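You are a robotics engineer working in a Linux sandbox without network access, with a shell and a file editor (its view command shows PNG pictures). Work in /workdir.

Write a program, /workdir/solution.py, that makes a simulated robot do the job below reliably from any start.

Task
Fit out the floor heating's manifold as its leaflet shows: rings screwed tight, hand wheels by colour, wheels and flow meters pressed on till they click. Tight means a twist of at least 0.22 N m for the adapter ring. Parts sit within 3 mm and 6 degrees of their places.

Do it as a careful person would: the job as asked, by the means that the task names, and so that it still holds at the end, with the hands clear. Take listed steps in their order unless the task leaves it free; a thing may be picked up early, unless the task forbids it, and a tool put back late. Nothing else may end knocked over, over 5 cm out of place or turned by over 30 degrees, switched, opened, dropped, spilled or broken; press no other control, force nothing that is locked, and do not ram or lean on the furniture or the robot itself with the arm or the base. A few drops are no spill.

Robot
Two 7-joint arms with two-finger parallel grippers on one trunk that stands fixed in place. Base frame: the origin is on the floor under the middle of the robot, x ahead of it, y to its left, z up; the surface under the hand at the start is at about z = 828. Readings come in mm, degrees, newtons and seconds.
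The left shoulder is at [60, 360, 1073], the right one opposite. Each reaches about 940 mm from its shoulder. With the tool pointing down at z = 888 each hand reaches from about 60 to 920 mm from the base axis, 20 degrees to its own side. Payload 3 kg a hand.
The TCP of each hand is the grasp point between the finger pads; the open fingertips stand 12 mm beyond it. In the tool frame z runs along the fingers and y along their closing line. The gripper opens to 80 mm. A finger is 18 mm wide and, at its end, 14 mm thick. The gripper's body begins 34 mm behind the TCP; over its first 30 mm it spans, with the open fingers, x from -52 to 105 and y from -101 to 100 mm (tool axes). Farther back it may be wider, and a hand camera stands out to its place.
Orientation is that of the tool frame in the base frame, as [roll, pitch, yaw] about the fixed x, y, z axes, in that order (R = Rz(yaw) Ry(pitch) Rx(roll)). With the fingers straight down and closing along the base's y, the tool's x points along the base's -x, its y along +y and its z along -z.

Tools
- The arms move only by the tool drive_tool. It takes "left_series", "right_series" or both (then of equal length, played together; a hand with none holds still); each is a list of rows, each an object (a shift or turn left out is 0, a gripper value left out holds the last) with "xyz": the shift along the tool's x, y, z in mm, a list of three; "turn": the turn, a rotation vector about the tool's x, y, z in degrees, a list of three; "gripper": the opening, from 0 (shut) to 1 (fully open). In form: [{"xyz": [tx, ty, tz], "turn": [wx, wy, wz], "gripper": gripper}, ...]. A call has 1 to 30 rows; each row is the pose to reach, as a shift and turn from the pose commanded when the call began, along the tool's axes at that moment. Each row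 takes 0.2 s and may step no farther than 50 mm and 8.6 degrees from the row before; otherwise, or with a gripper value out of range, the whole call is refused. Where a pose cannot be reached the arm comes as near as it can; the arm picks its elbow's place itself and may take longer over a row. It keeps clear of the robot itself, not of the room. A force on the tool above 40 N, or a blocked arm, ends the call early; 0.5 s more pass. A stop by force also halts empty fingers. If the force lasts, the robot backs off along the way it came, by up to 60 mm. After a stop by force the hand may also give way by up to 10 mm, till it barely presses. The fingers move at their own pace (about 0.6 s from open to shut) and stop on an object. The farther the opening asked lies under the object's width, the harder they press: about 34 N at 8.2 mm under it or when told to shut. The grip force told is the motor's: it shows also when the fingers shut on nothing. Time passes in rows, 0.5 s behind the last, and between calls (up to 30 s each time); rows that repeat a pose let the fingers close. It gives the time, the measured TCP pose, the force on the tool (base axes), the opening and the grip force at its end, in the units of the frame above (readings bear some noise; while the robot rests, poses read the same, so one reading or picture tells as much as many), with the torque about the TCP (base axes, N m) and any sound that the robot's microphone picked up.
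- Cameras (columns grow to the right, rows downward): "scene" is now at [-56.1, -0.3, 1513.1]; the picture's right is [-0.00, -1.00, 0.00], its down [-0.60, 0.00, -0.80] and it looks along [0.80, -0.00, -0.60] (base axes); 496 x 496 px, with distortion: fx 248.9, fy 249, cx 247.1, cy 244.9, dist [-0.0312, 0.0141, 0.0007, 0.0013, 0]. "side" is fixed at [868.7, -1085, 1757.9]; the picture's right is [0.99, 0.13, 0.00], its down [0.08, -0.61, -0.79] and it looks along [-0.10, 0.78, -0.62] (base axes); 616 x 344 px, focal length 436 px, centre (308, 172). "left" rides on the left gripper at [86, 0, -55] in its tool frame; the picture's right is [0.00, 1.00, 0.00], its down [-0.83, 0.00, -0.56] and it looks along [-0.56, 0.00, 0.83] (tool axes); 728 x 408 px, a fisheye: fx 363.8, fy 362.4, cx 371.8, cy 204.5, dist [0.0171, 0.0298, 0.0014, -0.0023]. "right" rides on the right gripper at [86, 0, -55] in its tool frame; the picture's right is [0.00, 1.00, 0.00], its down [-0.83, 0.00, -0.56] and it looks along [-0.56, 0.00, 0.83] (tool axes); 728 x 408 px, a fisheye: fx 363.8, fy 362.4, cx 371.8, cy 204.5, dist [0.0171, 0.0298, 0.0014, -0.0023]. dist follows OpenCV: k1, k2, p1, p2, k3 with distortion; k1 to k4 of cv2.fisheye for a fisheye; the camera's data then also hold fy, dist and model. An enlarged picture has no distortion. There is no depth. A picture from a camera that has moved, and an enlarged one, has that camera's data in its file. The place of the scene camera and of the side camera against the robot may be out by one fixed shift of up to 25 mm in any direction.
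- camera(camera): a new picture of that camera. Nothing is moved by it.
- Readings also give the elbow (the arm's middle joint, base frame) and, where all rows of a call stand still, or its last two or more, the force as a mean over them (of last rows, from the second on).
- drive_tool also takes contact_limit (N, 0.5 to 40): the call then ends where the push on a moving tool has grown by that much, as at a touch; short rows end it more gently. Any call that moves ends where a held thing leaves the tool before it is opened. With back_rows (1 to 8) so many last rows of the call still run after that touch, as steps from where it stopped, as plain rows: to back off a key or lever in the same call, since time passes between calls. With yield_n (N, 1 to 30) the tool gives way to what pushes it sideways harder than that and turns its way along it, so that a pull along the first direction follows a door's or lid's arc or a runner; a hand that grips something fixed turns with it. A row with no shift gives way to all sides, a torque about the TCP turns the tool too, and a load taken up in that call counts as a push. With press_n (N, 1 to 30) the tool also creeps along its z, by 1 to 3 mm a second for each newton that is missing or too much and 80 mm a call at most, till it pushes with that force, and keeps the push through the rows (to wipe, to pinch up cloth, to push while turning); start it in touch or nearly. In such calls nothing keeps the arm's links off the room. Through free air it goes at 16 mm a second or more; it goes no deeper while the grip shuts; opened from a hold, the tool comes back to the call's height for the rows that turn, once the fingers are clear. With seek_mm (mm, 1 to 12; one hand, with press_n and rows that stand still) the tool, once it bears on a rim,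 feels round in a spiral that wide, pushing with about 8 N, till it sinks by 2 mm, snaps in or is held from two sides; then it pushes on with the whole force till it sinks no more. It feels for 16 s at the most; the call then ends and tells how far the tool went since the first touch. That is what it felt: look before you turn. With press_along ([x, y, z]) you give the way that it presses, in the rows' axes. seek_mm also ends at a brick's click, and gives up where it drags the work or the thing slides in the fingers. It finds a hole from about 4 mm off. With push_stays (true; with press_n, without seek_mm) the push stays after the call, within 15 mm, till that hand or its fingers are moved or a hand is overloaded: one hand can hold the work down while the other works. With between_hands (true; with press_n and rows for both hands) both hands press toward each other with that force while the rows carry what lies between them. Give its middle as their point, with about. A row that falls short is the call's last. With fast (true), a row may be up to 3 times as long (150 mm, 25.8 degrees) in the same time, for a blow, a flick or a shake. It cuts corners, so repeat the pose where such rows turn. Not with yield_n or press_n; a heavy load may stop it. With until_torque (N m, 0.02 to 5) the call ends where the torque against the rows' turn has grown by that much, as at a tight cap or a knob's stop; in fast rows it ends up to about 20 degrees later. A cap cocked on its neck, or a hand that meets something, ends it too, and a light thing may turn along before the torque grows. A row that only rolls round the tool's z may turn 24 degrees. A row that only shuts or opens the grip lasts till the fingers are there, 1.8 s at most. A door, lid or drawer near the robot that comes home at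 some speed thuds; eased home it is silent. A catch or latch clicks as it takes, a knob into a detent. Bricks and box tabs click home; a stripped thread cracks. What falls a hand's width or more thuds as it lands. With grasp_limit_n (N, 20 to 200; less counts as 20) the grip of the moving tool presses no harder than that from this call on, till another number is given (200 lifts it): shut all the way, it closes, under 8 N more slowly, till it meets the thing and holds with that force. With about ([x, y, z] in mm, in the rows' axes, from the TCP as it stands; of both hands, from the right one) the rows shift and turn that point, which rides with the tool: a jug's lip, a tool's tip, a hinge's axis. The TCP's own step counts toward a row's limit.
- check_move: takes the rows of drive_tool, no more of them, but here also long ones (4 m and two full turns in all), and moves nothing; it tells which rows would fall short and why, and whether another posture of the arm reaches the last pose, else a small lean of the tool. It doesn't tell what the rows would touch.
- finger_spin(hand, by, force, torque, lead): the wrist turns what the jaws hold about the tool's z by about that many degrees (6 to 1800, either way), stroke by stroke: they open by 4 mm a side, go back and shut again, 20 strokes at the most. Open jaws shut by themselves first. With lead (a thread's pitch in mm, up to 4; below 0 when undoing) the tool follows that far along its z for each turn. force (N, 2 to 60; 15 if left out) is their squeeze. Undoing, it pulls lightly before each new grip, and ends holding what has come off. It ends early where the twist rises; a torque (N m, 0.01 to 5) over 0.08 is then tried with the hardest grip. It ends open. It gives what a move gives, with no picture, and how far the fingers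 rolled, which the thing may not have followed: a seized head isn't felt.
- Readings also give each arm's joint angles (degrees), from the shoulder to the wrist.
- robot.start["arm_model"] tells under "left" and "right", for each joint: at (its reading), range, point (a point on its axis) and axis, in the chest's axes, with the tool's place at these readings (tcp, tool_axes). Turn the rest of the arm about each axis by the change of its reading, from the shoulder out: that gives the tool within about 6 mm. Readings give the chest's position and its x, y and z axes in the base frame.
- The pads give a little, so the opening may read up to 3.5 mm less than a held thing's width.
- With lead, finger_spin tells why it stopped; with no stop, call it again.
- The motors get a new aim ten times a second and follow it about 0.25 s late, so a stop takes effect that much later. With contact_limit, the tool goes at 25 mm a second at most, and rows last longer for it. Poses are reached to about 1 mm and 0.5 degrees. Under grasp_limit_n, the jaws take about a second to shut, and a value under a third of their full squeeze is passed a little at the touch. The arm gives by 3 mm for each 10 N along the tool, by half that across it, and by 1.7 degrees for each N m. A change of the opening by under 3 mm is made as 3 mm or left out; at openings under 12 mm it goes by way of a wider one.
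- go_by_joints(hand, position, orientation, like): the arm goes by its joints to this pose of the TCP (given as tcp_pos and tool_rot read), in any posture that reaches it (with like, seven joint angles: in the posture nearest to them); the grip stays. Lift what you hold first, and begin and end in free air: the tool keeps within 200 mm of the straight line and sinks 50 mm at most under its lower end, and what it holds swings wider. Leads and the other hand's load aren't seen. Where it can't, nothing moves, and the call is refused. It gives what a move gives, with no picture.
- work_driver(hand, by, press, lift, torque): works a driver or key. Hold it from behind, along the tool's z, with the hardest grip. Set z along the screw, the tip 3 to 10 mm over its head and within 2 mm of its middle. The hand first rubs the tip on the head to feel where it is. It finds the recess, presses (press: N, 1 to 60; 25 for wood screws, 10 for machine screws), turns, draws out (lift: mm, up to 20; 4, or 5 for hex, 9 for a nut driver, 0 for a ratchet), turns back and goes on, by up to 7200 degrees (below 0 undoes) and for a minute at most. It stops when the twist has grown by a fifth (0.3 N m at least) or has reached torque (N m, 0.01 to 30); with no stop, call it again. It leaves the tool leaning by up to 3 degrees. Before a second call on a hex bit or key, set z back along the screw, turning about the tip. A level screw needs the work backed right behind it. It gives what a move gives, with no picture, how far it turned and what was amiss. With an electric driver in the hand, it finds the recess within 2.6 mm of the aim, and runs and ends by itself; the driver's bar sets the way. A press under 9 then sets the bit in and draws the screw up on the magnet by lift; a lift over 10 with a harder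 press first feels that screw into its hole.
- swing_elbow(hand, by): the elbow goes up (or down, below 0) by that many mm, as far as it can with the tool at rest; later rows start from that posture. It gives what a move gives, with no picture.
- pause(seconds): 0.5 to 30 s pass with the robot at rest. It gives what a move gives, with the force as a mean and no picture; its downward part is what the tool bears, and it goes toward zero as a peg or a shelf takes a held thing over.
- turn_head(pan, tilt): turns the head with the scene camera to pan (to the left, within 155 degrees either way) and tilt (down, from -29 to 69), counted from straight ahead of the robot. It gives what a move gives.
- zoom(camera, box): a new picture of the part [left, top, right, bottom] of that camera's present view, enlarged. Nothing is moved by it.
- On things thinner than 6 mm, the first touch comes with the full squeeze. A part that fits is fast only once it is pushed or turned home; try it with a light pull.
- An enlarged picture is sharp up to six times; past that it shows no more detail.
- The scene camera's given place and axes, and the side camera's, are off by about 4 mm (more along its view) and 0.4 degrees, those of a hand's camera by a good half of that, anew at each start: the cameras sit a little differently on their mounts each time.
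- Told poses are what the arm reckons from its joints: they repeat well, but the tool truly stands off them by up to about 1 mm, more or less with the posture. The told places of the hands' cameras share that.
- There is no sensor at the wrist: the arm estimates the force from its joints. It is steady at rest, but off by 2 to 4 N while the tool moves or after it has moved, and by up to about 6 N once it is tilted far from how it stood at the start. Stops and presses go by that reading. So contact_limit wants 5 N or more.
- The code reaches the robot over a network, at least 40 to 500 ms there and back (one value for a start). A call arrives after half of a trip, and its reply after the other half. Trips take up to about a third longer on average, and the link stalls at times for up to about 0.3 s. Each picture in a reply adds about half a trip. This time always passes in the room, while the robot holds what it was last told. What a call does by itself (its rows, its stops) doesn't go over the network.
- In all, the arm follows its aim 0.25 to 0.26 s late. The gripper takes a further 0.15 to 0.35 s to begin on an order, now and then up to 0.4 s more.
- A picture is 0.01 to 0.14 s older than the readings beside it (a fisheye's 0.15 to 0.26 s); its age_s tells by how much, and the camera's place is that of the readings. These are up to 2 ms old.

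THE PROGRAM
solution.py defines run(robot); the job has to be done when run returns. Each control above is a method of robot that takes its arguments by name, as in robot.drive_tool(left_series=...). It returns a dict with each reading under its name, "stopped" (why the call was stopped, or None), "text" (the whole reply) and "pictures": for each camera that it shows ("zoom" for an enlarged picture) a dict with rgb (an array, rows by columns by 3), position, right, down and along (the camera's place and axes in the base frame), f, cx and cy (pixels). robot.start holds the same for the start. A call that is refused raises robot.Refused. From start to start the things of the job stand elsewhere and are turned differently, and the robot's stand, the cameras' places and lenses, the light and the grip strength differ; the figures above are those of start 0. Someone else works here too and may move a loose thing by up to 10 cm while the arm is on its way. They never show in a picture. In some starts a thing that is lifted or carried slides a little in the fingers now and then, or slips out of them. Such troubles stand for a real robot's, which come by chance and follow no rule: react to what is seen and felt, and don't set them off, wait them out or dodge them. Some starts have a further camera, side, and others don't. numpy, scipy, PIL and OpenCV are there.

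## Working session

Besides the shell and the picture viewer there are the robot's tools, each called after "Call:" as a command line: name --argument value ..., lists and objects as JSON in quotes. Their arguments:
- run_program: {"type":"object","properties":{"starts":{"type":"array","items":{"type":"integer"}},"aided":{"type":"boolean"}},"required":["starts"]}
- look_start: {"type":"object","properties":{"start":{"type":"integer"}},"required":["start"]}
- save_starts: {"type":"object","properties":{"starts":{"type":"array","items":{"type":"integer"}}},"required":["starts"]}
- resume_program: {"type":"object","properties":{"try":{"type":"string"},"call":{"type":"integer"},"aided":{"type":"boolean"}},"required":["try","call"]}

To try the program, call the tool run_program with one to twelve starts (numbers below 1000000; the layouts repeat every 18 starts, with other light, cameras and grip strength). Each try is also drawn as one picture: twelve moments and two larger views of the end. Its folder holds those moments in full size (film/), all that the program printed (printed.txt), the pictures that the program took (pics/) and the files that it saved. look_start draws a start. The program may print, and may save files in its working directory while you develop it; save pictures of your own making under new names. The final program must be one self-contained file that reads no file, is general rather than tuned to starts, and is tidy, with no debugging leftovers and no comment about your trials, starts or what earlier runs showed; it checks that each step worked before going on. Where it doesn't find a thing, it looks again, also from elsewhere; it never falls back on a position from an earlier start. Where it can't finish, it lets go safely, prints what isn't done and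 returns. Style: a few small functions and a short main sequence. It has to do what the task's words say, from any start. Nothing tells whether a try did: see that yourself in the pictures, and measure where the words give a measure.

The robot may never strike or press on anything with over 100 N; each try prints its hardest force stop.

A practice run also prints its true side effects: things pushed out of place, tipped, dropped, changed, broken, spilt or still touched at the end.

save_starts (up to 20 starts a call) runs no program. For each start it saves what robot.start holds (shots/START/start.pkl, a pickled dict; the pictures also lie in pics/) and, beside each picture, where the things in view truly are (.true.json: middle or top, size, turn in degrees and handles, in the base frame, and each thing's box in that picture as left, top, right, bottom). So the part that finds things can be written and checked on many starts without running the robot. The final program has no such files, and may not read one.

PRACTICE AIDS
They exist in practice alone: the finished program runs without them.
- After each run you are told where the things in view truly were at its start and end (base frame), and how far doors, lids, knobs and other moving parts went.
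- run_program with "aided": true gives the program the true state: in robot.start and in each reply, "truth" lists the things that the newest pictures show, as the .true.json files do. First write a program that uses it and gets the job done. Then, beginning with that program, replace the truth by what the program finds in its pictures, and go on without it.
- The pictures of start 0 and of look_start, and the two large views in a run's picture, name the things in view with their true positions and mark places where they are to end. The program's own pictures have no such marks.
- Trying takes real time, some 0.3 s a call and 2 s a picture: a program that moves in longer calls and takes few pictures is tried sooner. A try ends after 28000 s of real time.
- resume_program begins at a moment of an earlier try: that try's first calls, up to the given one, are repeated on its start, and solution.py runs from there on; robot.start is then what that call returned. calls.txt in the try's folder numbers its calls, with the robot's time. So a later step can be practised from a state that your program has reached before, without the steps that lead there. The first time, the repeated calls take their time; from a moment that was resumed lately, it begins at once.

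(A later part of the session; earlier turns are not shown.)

View /workdir/pics/m0.png

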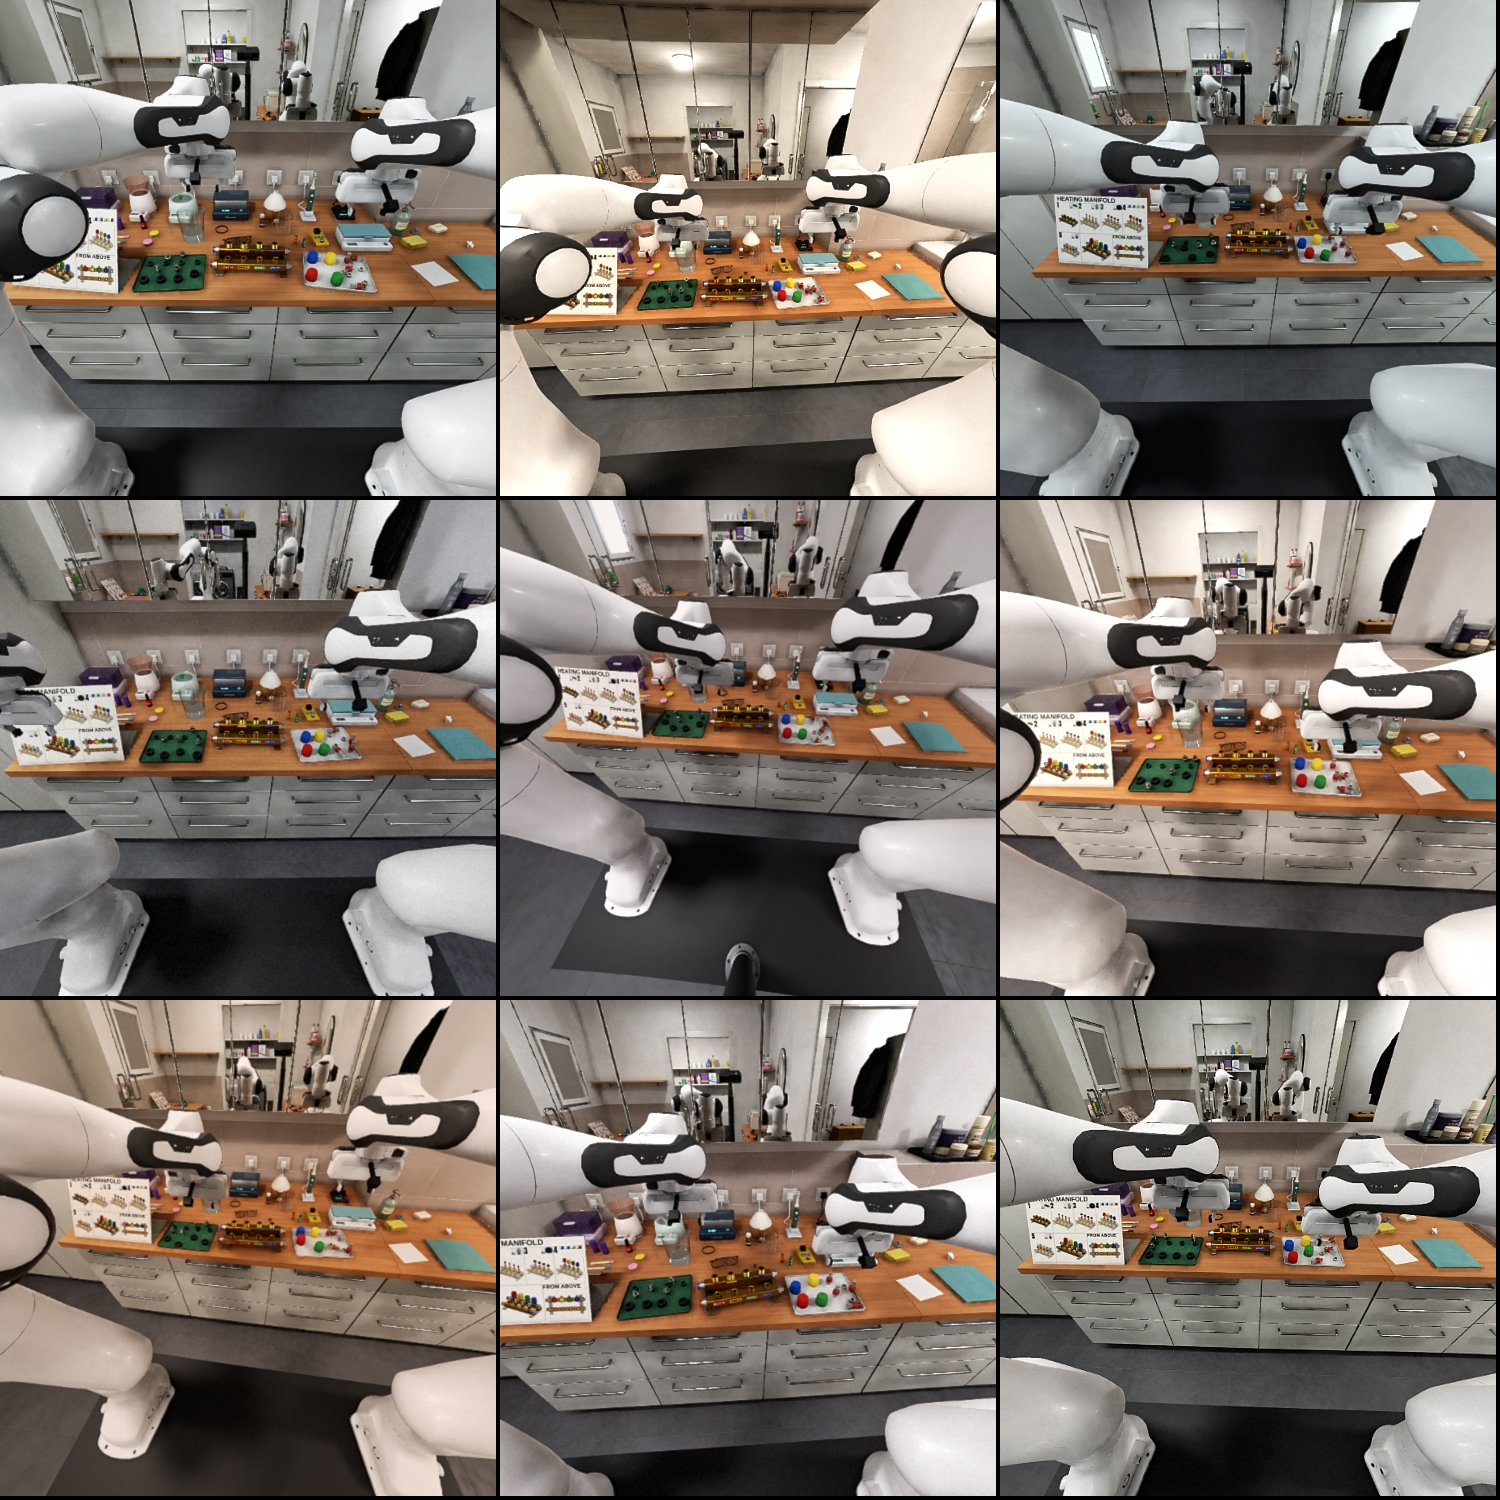

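View /workdir/pics/m1.png

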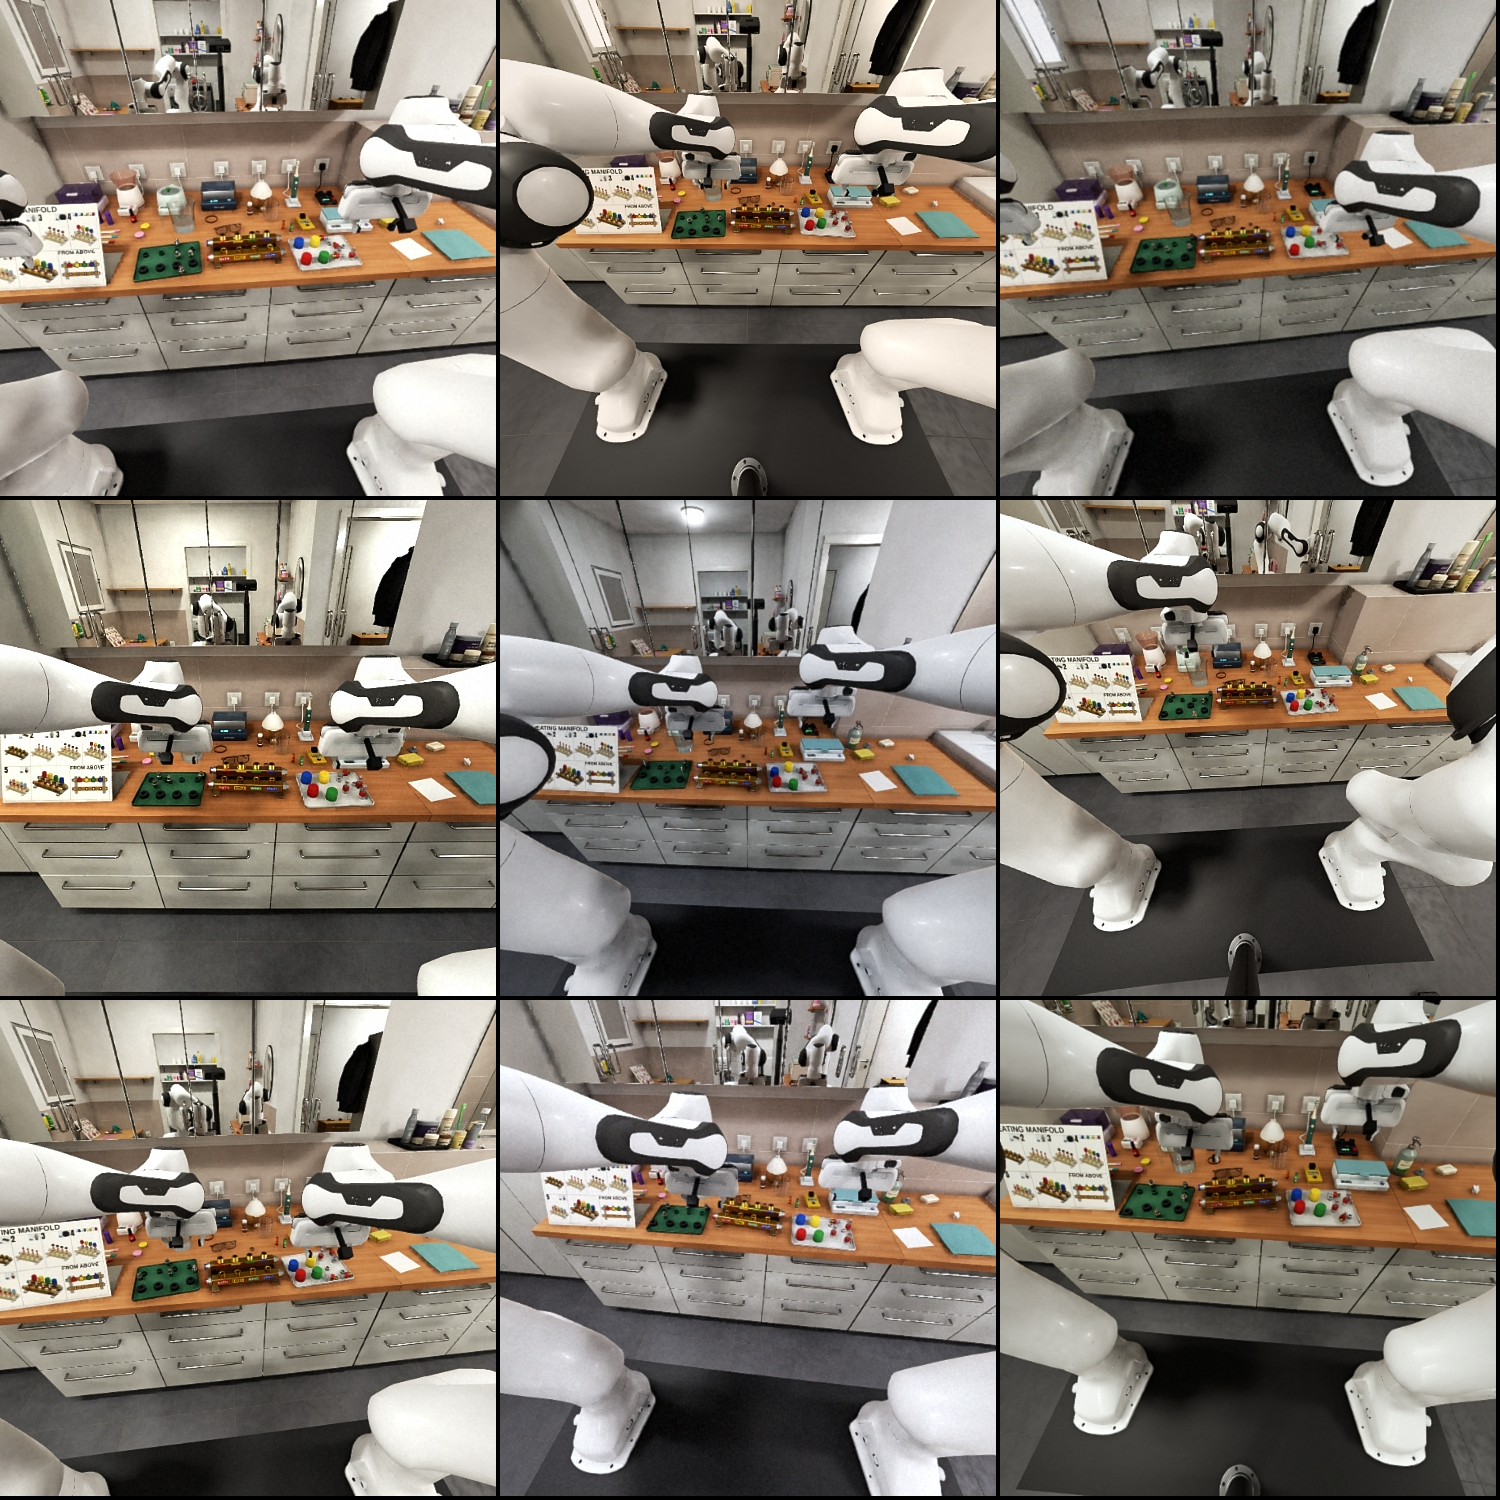

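```bash
cd /workdir; cat > tab.py <<'E'
import json,glob,pickle
for i in range(18):
    seen={}
    for f in glob.glob(f'shots/{i}/pics/*.true.json'):
        for t in json.load(open(f))['things']:
            seen[(t['name'],tuple(t['centre']))]=t
    d=pickle.load(open(f'shots/{i}/start.pkl','rb'))
    print('== start',i,list(d['pictures']), d['left_tcp_pos'], d['left_tool_rot'], d['right_tcp_pos'], d['right_tool_rot'], d['chest position'])
    for k in sorted(seen):
        t=seen[k]
        print('  ',t['name'],t['centre'],t['size'],t['yaw'],t['tilt'],t['foot_top_z'], {a:b for a,b in t.items() if a not in('name','centre','size','yaw','tilt','foot_top_z','box')} or '')
E
python3 tab.py | head -150
```

```text
== start 0 ['scene', 'right', 'left', 'side'] [647.0, 142.7, 1195.4] [-180.0, 0.0, 179.9] [559.4, -338.9, 1164.9] [-180.0, 0.0, 180.0] [0.2, 0.1, 1072.9]
   adapter ring [606.0, 396.0, 840.0] [35.0, 35.0, 16.0] -87.0 0 [832.0, 848.0] 
   adapter ring [610.0, 332.0, 840.0] [35.0, 35.0, 16.0] -87.0 0 [832.0, 848.0] 
   adapter ring [613.0, 268.0, 840.0] [35.0, 35.0, 16.0] -87.0 0 [832.0, 848.0] 
   adapter ring [641.0, 211.0, 840.0] [35.0, 35.0, 16.0] -2.0 0 [832.0, 848.0] 
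   blue hand wheel [731.0, -267.0, 852.0] [43.0, 43.0, 40.0] -98.0 0 [832.0, 872.0] 
   flow meter [659.0, -389.0, 844.0] [25.0, 25.0, 63.0] 113.0 98 [827.0, 861.0] 
   flow meter [707.0, -403.0, 863.0] [25.0, 25.0, 63.0] -98.0 0 [832.0, 895.0] 
   flow meter [727.0, -457.0, 844.0] [25.0, 25.0, 63.0] -114.0 96 [828.0, 860.0] 
   green hand wheel [604.0, -333.0, 852.0] [43.0, 43.0, 40.0] -81.0 0 [832.0, 872.0] 
   heating manifold [711.0, -13.0, 868.0] [316.0, 156.0, 80.0] -91.0 0 [828.0, 908.0] 
   red hand wheel [626.0, -242.0, 852.0] [43.0, 43.0, 40.0] 3.0 0 [832.0, 872.0] 
   valve insert [656.0, 356.0, 852.0] [24.0, 24.0, 41.0] 167.0 0 [832.0, 873.0] 
   valve insert [662.0, 281.0, 852.0] [24.0, 24.0, 41.0] 93.0 0 [832.0, 873.0] 
   valve insert [724.0, 333.0, 852.0] [24.0, 24.0, 41.0] -8.0 0 [832.0, 873.0] 
   valve insert [746.0, 276.0, 852.0] [24.0, 24.0, 41.0] 138.0 0 [832.0, 873.0] 
   yellow hand wheel [720.0, -340.0, 852.0] [43.0, 43.0, 40.0] -98.0 0 [832.0, 872.0] 
== start 1 ['scene', 'right', 'left', 'side'] [659.4, 214.8, 1137.5] [180.0, 0.0, 180.0] [578.3, -321.3, 1199.4] [-180.0, 0.0, -180.0] [0.1, 0.1, 1073.0]
   adapter ring [673.0, 443.0, 840.0] [35.0, 35.0, 16.0] -87.0 0 [832.0, 848.0] 
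   adapter ring [676.0, 380.0, 840.0] [35.0, 35.0, 16.0] -87.0 0 [832.0, 848.0] 
   adapter ring [679.0, 316.0, 840.0] [35.0, 35.0, 16.0] -87.0 0 [832.0, 848.0] 
   adapter ring [682.0, 252.0, 840.0] [35.0, 35.0, 16.0] -87.0 0 [832.0, 848.0] 
   blue hand wheel [734.0, -198.0, 852.0] [43.0, 43.0, 40.0] 8.0 0 [832.0, 872.0] 
   flow meter [688.0, -342.0, 863.0] [25.0, 25.0, 63.0] -85.0 0 [832.0, 895.0] 
   flow meter [697.0, -393.0, 844.0] [25.0, 25.0, 63.0] -175.0 98 [825.0, 862.0] 
   flow meter [741.0, -319.0, 844.0] [25.0, 25.0, 63.0] 70.0 98 [825.0, 862.0] 
   green hand wheel [652.0, -280.0, 852.0] [43.0, 43.0, 40.0] -85.0 0 [832.0, 872.0] 
   heating manifold [701.0, 22.0, 868.0] [316.0, 156.0, 80.0] -92.0 0 [828.0, 908.0] 
   red hand wheel [665.0, -208.0, 852.0] [43.0, 43.0, 40.0] 123.0 0 [832.0, 872.0] 
   valve insert [721.0, 345.0, 852.0] [24.0, 24.0, 41.0] -85.0 0 [832.0, 873.0] 
   valve insert [724.0, 291.0, 852.0] [24.0, 24.0, 41.0] 83.0 0 [832.0, 873.0] 
   valve insert [784.0, 423.0, 852.0] [24.0, 24.0, 41.0] 34.0 0 [832.0, 873.0] 
   valve insert [808.0, 280.0, 852.0] [24.0, 24.0, 41.0] -153.0 0 [832.0, 873.0] 
   yellow hand wheel [756.0, -271.0, 852.0] [43.0, 43.0, 40.0] -85.0 0 [832.0, 872.0] 
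== start 2 ['scene', 'right', 'left', 'side'] [538.1, 135.4, 1137.7] [180.0, 0.0, -180.0] [474.1, -337.4, 1145.2] [179.9, -0.1, 179.9] [0.1, 0.0, 1073.0]
   adapter ring [694.0, 346.0, 840.0] [35.0, 35.0, 16.0] -152.0 0 [832.0, 848.0] 
   adapter ring [702.0, 227.0, 840.0] [35.0, 35.0, 16.0] 61.0 0 [832.0, 848.0] 
   adapter ring [724.0, 150.0, 840.0] [35.0, 35.0, 16.0] -89.0 0 [832.0, 848.0] 
   adapter ring [769.0, 278.0, 840.0] [35.0, 35.0, 16.0] 77.0 0 [832.0, 848.0] 
   blue hand wheel [790.0, -293.0, 852.0] [43.0, 43.0, 40.0] -39.0 0 [832.0, 872.0] 
   flow meter [744.0, -439.0, 863.0] [25.0, 25.0, 63.0] -91.0 0 [832.0, 895.0] 
   flow meter [784.0, -492.0, 863.0] [25.0, 25.0, 63.0] -91.0 0 [832.0, 895.0] 
   flow meter [844.0, -440.0, 844.0] [25.0, 25.0, 63.0] 127.0 98 [825.0, 862.0] 
   green hand wheel [700.0, -382.0, 852.0] [43.0, 43.0, 40.0] 4.0 0 [832.0, 872.0] 
   heating manifold [782.0, -80.0, 868.0] [316.0, 156.0, 80.0] -92.0 0 [828.0, 908.0] 
   red hand wheel [716.0, -312.0, 852.0] [43.0, 43.0, 40.0] 104.0 0 [832.0, 872.0] 
   valve insert [775.0, 208.0, 852.0] [24.0, 24.0, 41.0] 152.0 0 [832.0, 873.0] 
   valve insert [781.0, 328.0, 852.0] [24.0, 24.0, 41.0] 116.0 0 [832.0, 873.0] 
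   valve insert [789.0, 138.0, 852.0] [24.0, 24.0, 41.0] -88.0 0 [832.0, 873.0] 
   valve insert [853.0, 158.0, 852.0] [24.0, 24.0, 41.0] 46.0 0 [832.0, 873.0] 
   yellow hand wheel [819.0, -375.0, 852.0] [43.0, 43.0, 40.0] -91.0 0 [832.0, 872.0] 
== start 3 ['scene', 'right', 'left', 'side'] [416.2, 582.1, 1119.7] [-180.0, 0.0, 180.0] [491.9, -273.6, 1146.2] [-180.0, 0.0, 180.0] [-0.0, 0.1, 1073.0]
   adapter ring [595.0, 200.0, 840.0] [35.0, 35.0, 16.0] 97.0 0 [832.0, 848.0] 
   adapter ring [595.0, 336.0, 840.0] [35.0, 35.0, 16.0] -69.0 0 [832.0, 848.0] 
   adapter ring [613.0, 275.0, 840.0] [35.0, 35.0, 16.0] -90.0 0 [832.0, 848.0] 
   adapter ring [614.0, 403.0, 840.0] [35.0, 35.0, 16.0] -90.0 0 [832.0, 848.0] 
   blue hand wheel [692.0, -267.0, 852.0] [43.0, 43.0, 40.0] 13.0 0 [832.0, 872.0] 
   flow meter [607.0, -396.0, 844.0] [25.0, 25.0, 63.0] -150.0 98 [827.0, 861.0] 
   flow meter [661.0, -462.0, 863.0] [25.0, 25.0, 63.0] -41.0 0 [832.0, 895.0] 
   flow meter [747.0, -403.0, 844.0] [25.0, 25.0, 63.0] 77.0 98 [827.0, 861.0] 
   green hand wheel [613.0, -329.0, 852.0] [43.0, 43.0, 40.0] -85.0 0 [832.0, 872.0] 
   heating manifold [710.0, -15.0, 868.0] [316.0, 156.0, 80.0] -92.0 0 [828.0, 908.0] 
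   red hand wheel [607.0, -256.0, 852.0] [43.0, 43.0, 40.0] -85.0 0 [832.0, 872.0] 
   valve insert [661.0, 205.0, 852.0] [24.0, 24.0, 41.0] -26.0 0 [832.0, 873.0] 
   valve insert [681.0, 295.0, 852.0] [24.0, 24.0, 41.0] 103.0 0 [832.0, 873.0] 
   valve insert [685.0, 362.0, 852.0] [24.0, 24.0, 41.0] -118.0 0 [832.0, 873.0] 
   valve insert [747.0, 243.0, 852.0] [24.0, 24.0, 41.0] 74.0 0 [832.0, 873.0] 
   yellow hand wheel [698.0, -329.0, 852.0] [43.0, 43.0, 40.0] -90.0 0 [832.0, 872.0] 
== start 4 ['scene', 'right', 'left', 'side'] [556.3, 192.7, 1100.4] [-180.0, 0.0, 179.9] [502.5, -265.4, 1166.6] [-180.0, 0.0, -180.0] [-0.0, 0.0, 1073.0]
   adapter ring [618.0, 421.0, 840.0] [35.0, 35.0, 16.0] -90.0 0 [832.0, 848.0] 
   adapter ring [619.0, 357.0, 840.0] [35.0, 35.0, 16.0] -90.0 0 [832.0, 848.0] 
   adapter ring [656.0, 295.0, 840.0] [35.0, 35.0, 16.0] -179.0 0 [832.0, 848.0] 
   adapter ring [661.0, 480.0, 840.0] [35.0, 35.0, 16.0] -62.0 0 [832.0, 848.0] 
   blue hand wheel [719.0, -147.0, 852.0] [43.0, 43.0, 40.0] -90.0 0 [832.0, 872.0] 
   flow meter [586.0, -278.0, 844.0] [25.0, 25.0, 63.0] 116.0 98 [825.0, 862.0] 
   flow meter [716.0, -349.0, 844.0] [25.0, 25.0, 63.0] 65.0 98 [825.0, 862.0] 
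   flow meter [747.0, -302.0, 844.0] [25.0, 25.0, 63.0] -11.0 98 [822.0, 865.0] 
   green hand wheel [614.0, -219.0, 852.0] [43.0, 43.0, 40.0] -90.0 0 [832.0, 872.0] 
   heating manifold [698.0, 78.0, 868.0] [316.0, 156.0, 80.0] -90.0 0 [828.0, 908.0] 
   red hand wheel [615.0, -146.0, 852.0] [43.0, 43.0, 40.0] -90.0 0 [832.0, 872.0] 
   valve insert [673.0, 406.0, 852.0] [24.0, 24.0, 41.0] -31.0 0 [832.0, 873.0] 
   valve insert [712.0, 294.0, 852.0] [24.0, 24.0, 41.0] -90.0 0 [832.0, 873.0] 
   valve insert [738.0, 453.0, 852.0] [24.0, 24.0, 41.0] 51.0 0 [832.0, 873.0] 
   valve insert [751.0, 317.0, 852.0] [24.0, 24.0, 41.0] 59.0 0 [832.0, 873.0] 
   yellow hand wheel [718.0, -220.0, 852.0] [43.0, 43.0, 40.0] -90.0 0 [832.0, 872.0] 
== start 5 ['scene', 'right', 'left', 'side'] [569.0, 227.1, 1197.2] [-180.0, 0.0, -179.9] [491.6, -191.6, 1121.2] [180.0, 0.0, -180.0] [0.0, 0.1, 1072.9]
   adapter ring [600.0, 390.0, 840.0] [35.0, 35.0, 16.0] 159.0 0 [832.0, 848.0] 
   adapter ring [608.0, 509.0, 840.0] [35.0, 35.0, 16.0] -89.0 0 [832.0, 848.0] 
   adapter ring [610.0, 445.0, 840.0] [35.0, 35.0, 16.0] -89.0 0 [832.0, 848.0] 
   adapter ring [648.0, 326.0, 840.0] [35.0, 35.0, 16.0] 10.0 0 [832.0, 848.0] 
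   blue hand wheel [730.0, -158.0, 852.0] [43.0, 43.0, 40.0] -93.0 0 [832.0, 872.0] 
   flow meter [648.0, -291.0, 863.0] [25.0, 25.0, 63.0] -93.0 0 [832.0, 895.0] 
   flow meter [651.0, -336.0, 844.0] [25.0, 25.0, 63.0] -145.0 98 [827.0, 861.0] 
   flow meter [718.0, -295.0, 863.0] [25.0, 25.0, 63.0] -93.0 0 [832.0, 895.0] 
   green hand wheel [622.0, -225.0, 852.0] [43.0, 43.0, 40.0] -93.0 0 [832.0, 872.0] 
   heating manifold [689.0, 88.0, 868.0] [316.0, 156.0, 80.0] -88.0 0 [828.0, 908.0] 
   red hand wheel [626.0, -152.0, 852.0] [43.0, 43.0, 40.0] -93.0 0 [832.0, 872.0] 
   valve insert [567.0, 454.0, 852.0] [24.0, 24.0, 41.0] -160.0 0 [832.0, 873.0] 
   valve insert [656.0, 387.0, 852.0] [24.0, 24.0, 41.0] 87.0 0 [832.0, 873.0] 
   valve insert [745.0, 306.0, 852.0] [24.0, 24.0, 41.0] -172.0 0 [832.0, 873.0] 
   valve insert [745.0, 353.0, 852.0] [24.0, 24.0, 41.0] 157.0 0 [832.0, 873.0] 
   yellow hand wheel [726.0, -231.0, 852.0] [43.0, 43.0, 40.0] -93.0 0 [832.0, 872.0] 
== start 6 ['scene', 'right', 'left', 'side'] [542.3, 260.4, 1123.8] [-180.0, 0.0, -180.0] [591.4, -252.0, 1194.0] [180.0, 0.0, 180.0] [-0.0, 0.1, 1072.9]
   adapter ring [614.0, 438.0, 840.0] [35.0, 35.0, 16.0] 83.0 0 [832.0, 848.0] 
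   adapter ring [647.0, 316.0, 840.0] [35.0, 35.0, 16.0] -90.0 0 [832.0, 848.0] 
   adapter ring [649.0, 508.0, 840.0] [35.0, 35.0, 16.0] -90.0 0 [832.0, 848.0] 
   adapter ring [674.0, 380.0, 840.0] [35.0, 35.0, 16.0] -165.0 0 [832.0, 848.0] 
   blue hand wheel [770.0, -147.0, 852.0] [43.0, 43.0, 40.0] -86.0 0 [832.0, 872.0] 
   flow meter [687.0, -290.0, 844.0] [25.0, 25.0, 63.0] 62.0 98 [827.0, 861.0] 
   flow meter [776.0, -285.0, 863.0] [25.0, 25.0, 63.0] -86.0 0 [832.0, 895.0] 
   flow meter [784.0, -331.0, 844.0] [25.0, 25.0, 63.0] -74.0 98 [825.0, 862.0] 
   green hand wheel [672.0, -227.0, 852.0] [43.0, 43.0, 40.0] -86.0 0 [832.0, 872.0] 
   heating manifold [700.0, 90.0, 868.0] [316.0, 156.0, 80.0] -87.0 0 [828.0, 908.0] 
   red hand wheel [709.0, -146.0, 852.0] [43.0, 43.0, 40.0] 6.0 0 [832.0, 872.0] 
   valve insert [697.0, 448.0, 852.0] [24.0, 24.0, 41.0] 143.0 0 [832.0, 873.0] 
   valve insert [701.0, 499.0, 852.0] [24.0, 24.0, 41.0] -112.0 0 [832.0, 873.0] 
   valve insert [760.0, 395.0, 852.0] [24.0, 24.0, 41.0] 146.0 0 [832.0, 873.0] 
   valve insert [779.0, 340.0, 852.0] [24.0, 24.0, 41.0] -74.0 0 [832.0, 873.0] 
   yellow hand wheel [775.0, -220.0, 852.0] [43.0, 43.0, 40.0] -86.0 0 [832.0, 872.0] 
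== start 7 ['scene', 'right', 'left', 'side'] [585.0, 140.1, 1179.0] [-180.0, -0.1, 179.9] [465.4, -316.1, 1106.0] [179.9, -0.1, 179.9] [-0.0, -0.1, 1072.9]
   adapter ring [567.0, 396.0, 840.0] [35.0, 35.0, 16.0] -85.0 0 [832.0, 848.0] 
   adapter ring [573.0, 332.0, 840.0] [35.0, 35.0, 16.0] -85.0 0 [832.0, 848.0] 
   adapter ring [576.0, 278.0, 840.0] [35.0, 35.0, 16.0] 102.0 0 [832.0, 848.0] 
   adapter ring [578.0, 198.0, 840.0] [35.0, 35.0, 16.0] -75.0 0 [832.0, 848.0] 
   blue hand wheel [616.0, -235.0, 852.0] [43.0, 43.0, 40.0] -90.0 0 [832.0, 872.0] 
   flow meter [581.0, -384.0, 863.0] [25.0, 25.0, 63.0] -89.0 0 [832.0, 895.0] 
   flow meter [597.0, -455.0, 863.0] [25.0, 25.0, 63.0] -95.0 0 [832.0, 895.0] 
   flow meter [651.0, -382.0, 863.0] [25.0, 25.0, 63.0] -89.0 0 [832.0, 895.0] 
   green hand wheel [549.0, -320.0, 852.0] [43.0, 43.0, 40.0] -89.0 0 [832.0, 872.0] 
   heating manifold [616.0, -21.0, 868.0] [316.0, 156.0, 80.0] -80.0 0 [828.0, 908.0] 
   red hand wheel [547.0, -247.0, 852.0] [43.0, 43.0, 40.0] -89.0 0 [832.0, 872.0] 
   valve insert [615.0, 385.0, 852.0] [24.0, 24.0, 41.0] -105.0 0 [832.0, 873.0] 
   valve insert [629.0, 269.0, 852.0] [24.0, 24.0, 41.0] -134.0 0 [832.0, 873.0] 
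   valve insert [646.0, 332.0, 852.0] [24.0, 24.0, 41.0] -156.0 0 [832.0, 873.0] 
   valve insert [688.0, 262.0, 852.0] [24.0, 24.0, 41.0] -35.0 0 [832.0, 873.0] 
   yellow hand wheel [653.0, -317.0, 852.0] [43.0, 43.0, 40.0] -89.0 0 [832.0, 872.0] 
== start 8 ['scene', 'right', 'left', 'side'] [482.6, 185.4, 1179.8] [180.0, 0.0, -180.0] [468.2, -212.5, 1113.5] [-180.0, 0.1, -179.9] [0.1, -0.1, 1073.1]
   adapter ring [709.0, 305.0, 840.0] [35.0, 35.0, 16.0] -90.0 0 [832.0, 848.0] 
   adapter ring [710.0, 369.0, 840.0] [35.0, 35.0, 16.0] -90.0 0 [832.0, 848.0] 
   adapter ring [710.0, 433.0, 840.0] [35.0, 35.0, 16.0] -90.0 0 [832.0, 848.0] 
   adapter ring [711.0, 497.0, 840.0] [35.0, 35.0, 16.0] -90.0 0 [832.0, 848.0] 
   blue hand wheel [782.0, -146.0, 852.0] [43.0, 43.0, 40.0] -74.0 0 [832.0, 872.0] 
   flow meter [685.0, -251.0, 844.0] [25.0, 25.0, 63.0] 44.0 98 [825.0, 862.0] 
   flow meter [813.0, -294.0, 863.0] [25.0, 25.0, 63.0] -92.0 0 [832.0, 895.0] 
   flow meter [830.0, -350.0, 844.0] [25.0, 25.0, 63.0] -161.0 98 [822.0, 865.0] 
   green hand wheel [745.0, -231.0, 852.0] [43.0, 43.0, 40.0] -44.0 0 [832.0, 872.0] 
   heating manifold [805.0, 80.0, 868.0] [316.0, 156.0, 80.0] -91.0 0 [828.0, 908.0] 
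   red hand wheel [699.0, -154.0, 852.0] [43.0, 43.0, 40.0] -5.0 0 [832.0, 872.0] 
   valve insert [758.0, 494.0, 852.0] [24.0, 24.0, 41.0] 166.0 0 [832.0, 873.0] 
   valve insert [834.0, 320.0, 852.0] [24.0, 24.0, 41.0] 155.0 0 [832.0, 873.0] Traceback (most recent call last):
  File "/workdir/tab.py", line 11, in <module>
    print('  ',t['name'],t['centre'],t['size'],t['yaw'],t['tilt'],t['foot_top_z'], {a:b for a,b in t.items() if a not in('name','centre','size','yaw','tilt','foot_top_z','box')} or '')
    ~~~~~^^^^^^^^^^^^^^^^^^^^^^^^^^^^^^^^^^^^^^^^^^^^^^^^^^^^^^^^^^^^^^^^^^^^^^^^^^^^^^^^^^^^^^^^^^^^^^^^^^^^^^^^^^^^^^^^^^^^^^^^^^^^^^^^^^^^^^^^^^^^^^^^^^^^^^^^^^^^^^^^^^^^^^^^^^^^^^^
BrokenPipeError: [Errno 32] Broken pipe
```

```bash
cd /workdir; cat > solution.py <<'E'
def run(robot):
    r = robot.zoom(camera="scene", box=[50,190,160,275])
    print(r["text"])
    r = robot.zoom(camera="scene", box=[50,190,110,240])
    r = robot.zoom(camera="scene", box=[100,190,160,240])
    r = robot.zoom(camera="scene", box=[45,225,105,275])
    r = robot.zoom(camera="scene", box=[100,225,160,275])
    r = robot.zoom(camera="scene", box=[215,205,295,275])
    r = robot.zoom(camera="scene", box=[145,205,225,275])
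    r = robot.zoom(camera="scene", box=[290,205,370,275])
    print({k:v for k,v in r["pictures"]["zoom"].items() if k!="rgb"}, r["pictures"]["zoom"]["rgb"].shape)
    print(dir(robot))
E
```

```text
(no output)
```

Call:
run_program --starts '[2]'

```text
start 2: the program ran to its end; ended at 3 s after 8 calls; force stops 0; side effects: none; picture: runs/002_start2/film.png
truly, at the start (base frame, mm): heating manifold middle [782.0, -80.0, 868.0], turned -92.0 degrees; valve insert middle [781.0, 328.0, 852.0], turned 116.0 degrees; valve insert middle [853.0, 158.0, 852.0], turned 46.0 degrees; valve insert middle [775.0, 208.0, 852.0], turned 152.0 degrees; valve insert middle [789.0, 138.0, 852.0], turned -88.0 degrees; adapter ring middle [694.0, 346.0, 840.0], turned -152.0 degrees; red hand wheel middle [716.0, -312.0, 852.0], turned 104.0 degrees; flow meter middle [844.0, -440.0, 844.0], turned 127.0 degrees; adapter ring middle [769.0, 278.0, 840.0], turned 77.0 degrees; yellow hand wheel middle [819.0, -375.0, 852.0], turned -91.0 degrees; flow meter middle [784.0, -492.0, 863.0], turned -91.0 degrees; adapter ring middle [702.0, 227.0, 840.0], turned 61.0 degrees; green hand wheel middle [700.0, -382.0, 852.0], turned 4.0 degrees; flow meter middle [744.0, -439.0, 863.0], turned -91.0 degrees; adapter ring middle [724.0, 150.0, 840.0], turned -89.0 degrees; blue hand wheel middle [790.0, -293.0, 852.0], turned -39.0 degrees
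truly, at the end (base frame, mm): heating manifold middle [782.0, -80.0, 868.0], turned -92.0 degrees; valve insert middle [781.0, 328.0, 852.0], turned 116.0 degrees; valve insert middle [853.0, 158.0, 852.0], turned 46.0 degrees; valve insert middle [775.0, 208.0, 852.0], turned 152.0 degrees; valve insert middle [789.0, 138.0, 852.0], turned -88.0 degrees; adapter ring middle [694.0, 346.0, 840.0], turned -152.0 degrees; red hand wheel middle [716.0, -312.0, 852.0], turned 104.0 degrees; flow meter middle [844.0, -440.0, 844.0], turned 127.0 degrees; adapter ring middle [769.0, 278.0, 840.0], turned 77.0 degrees; yellow hand wheel middle [819.0, -375.0, 852.0], turned -91.0 degrees; flow meter middle [784.0, -492.0, 863.0], turned -91.0 degrees; adapter ring middle [702.0, 227.0, 840.0], turned 61.0 degrees; green hand wheel middle [700.0, -382.0, 852.0], turned 4.0 degrees; flow meter middle [744.0, -439.0, 863.0], turned -91.0 degrees; adapter ring middle [724.0, 150.0, 840.0], turned -89.0 degrees; blue hand wheel middle [790.0, -293.0, 852.0], turned -39.0 degrees
4.37 times; it has an f, cx and cy of its own
{'position': array([ -57.3,   -2.3, 1510.7]), 'right': array([-0.0216, -0.9998,  0.    ]), 'down': array([-0.6193,  0.0134, -0.7851]), 'along': array([ 0.7849, -0.017 , -0.6194]), 'f': 1364.5, 'cx': -263.2, 'cy': 278.6, 'age_s': 0.024} (496, 496, 3)
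['Refused', '__class__', '__delattr__', '__dict__', '__dir__', '__doc__', '__eq__', '__firstlineno__', '__format__', '__ge__', '__getattr__', '__getattribute__', '__getstate__', '__gt__', '__hash__', '__init__', '__init_subclass__', '__le__', '__lt__', '__module__', '__ne__', '__new__', '__reduce__', '__reduce_ex__', '__repr__', '__setattr__', '__sizeof__', '__static_attributes__', '__str__', '__subclasshook__', '__weakref__', '_answer', '_n', 'start']
```

```bash
cd /workdir; ls -R runs/002_start2; cat runs/002_start2/printed.txt runs/002_start2/calls.txt; python3 -c "
from PIL import Image
import glob
fs=sorted(glob.glob('runs/002_start2/pics/*zoom*.png'))
W=Image.new('RGB',(1500,1500))
for j,f in enumerate(fs):
    im=Image.open(f); print(f,im.size)
    W.paste(im,((j%3)*500,(j//3)*500))
W.save('pics/z.png')
"
```

```text
runs/002_start2:
calls.txt
film
film.png
pics
printed.txt
solution.py

runs/002_start2/film:
00_0s.png
01_0s.png
02_0s.png
03_0s.png
04_0s.png
05_0s.png
06_3s.png
07_3s.png
08_3s.png
09_3s.png
10_3s.png
11_3s.png

runs/002_start2/pics:
000_left.json
000_left.png
000_right.json
000_right.png
000_scene.json
000_scene.png
000_side.json
000_side.png
001_zoom.json
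001_zoom.png
002_zoom.json
002_zoom.png
003_zoom.json
003_zoom.png
004_zoom.json
004_zoom.png
005_zoom.json
005_zoom.png
006_zoom.json
006_zoom.png
007_zoom.json
007_zoom.png
008_zoom.json
008_zoom.png
4.37 times; it has an f, cx and cy of its own
{'position': array([ -57.3,   -2.3, 1510.7]), 'right': array([-0.0216, -0.9998,  0.    ]), 'down': array([-0.6193,  0.0134, -0.7851]), 'along': array([ 0.7849, -0.017 , -0.6194]), 'f': 1364.5, 'cx': -263.2, 'cy': 278.6, 'age_s': 0.024} (496, 496, 3)
['Refused', '__class__', '__delattr__', '__dict__', '__dir__', '__doc__', '__eq__', '__firstlineno__', '__format__', '__ge__', '__getattr__', '__getattribute__', '__getstate__', '__gt__', '__hash__', '__init__', '__init_subclass__', '__le__', '__lt__', '__module__', '__ne__', '__new__', '__reduce__', '__reduce_ex__', '__repr__', '__setattr__', '__sizeof__', '__static_attributes__', '__str__', '__subclasshook__', '__weakref__', '_answer', '_n', 'start']
1 0.2 s zoom
2 0.5 s zoom
3 0.9 s zoom
4 1.2 s zoom
5 1.6 s zoom
6 1.9 s zoom
7 2.2 s zoom
8 2.6 s zoom
runs/002_start2/pics/001_zoom.png (496, 496)
runs/002_start2/pics/002_zoom.png (496, 496)
runs/002_start2/pics/003_zoom.png (496, 496)
runs/002_start2/pics/004_zoom.png (496, 496)
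runs/002_start2/pics/005_zoom.png (496, 496)
runs/002_start2/pics/006_zoom.png (496, 496)
runs/002_start2/pics/007_zoom.png (496, 496)
runs/002_start2/pics/008_zoom.png (496, 496)
```

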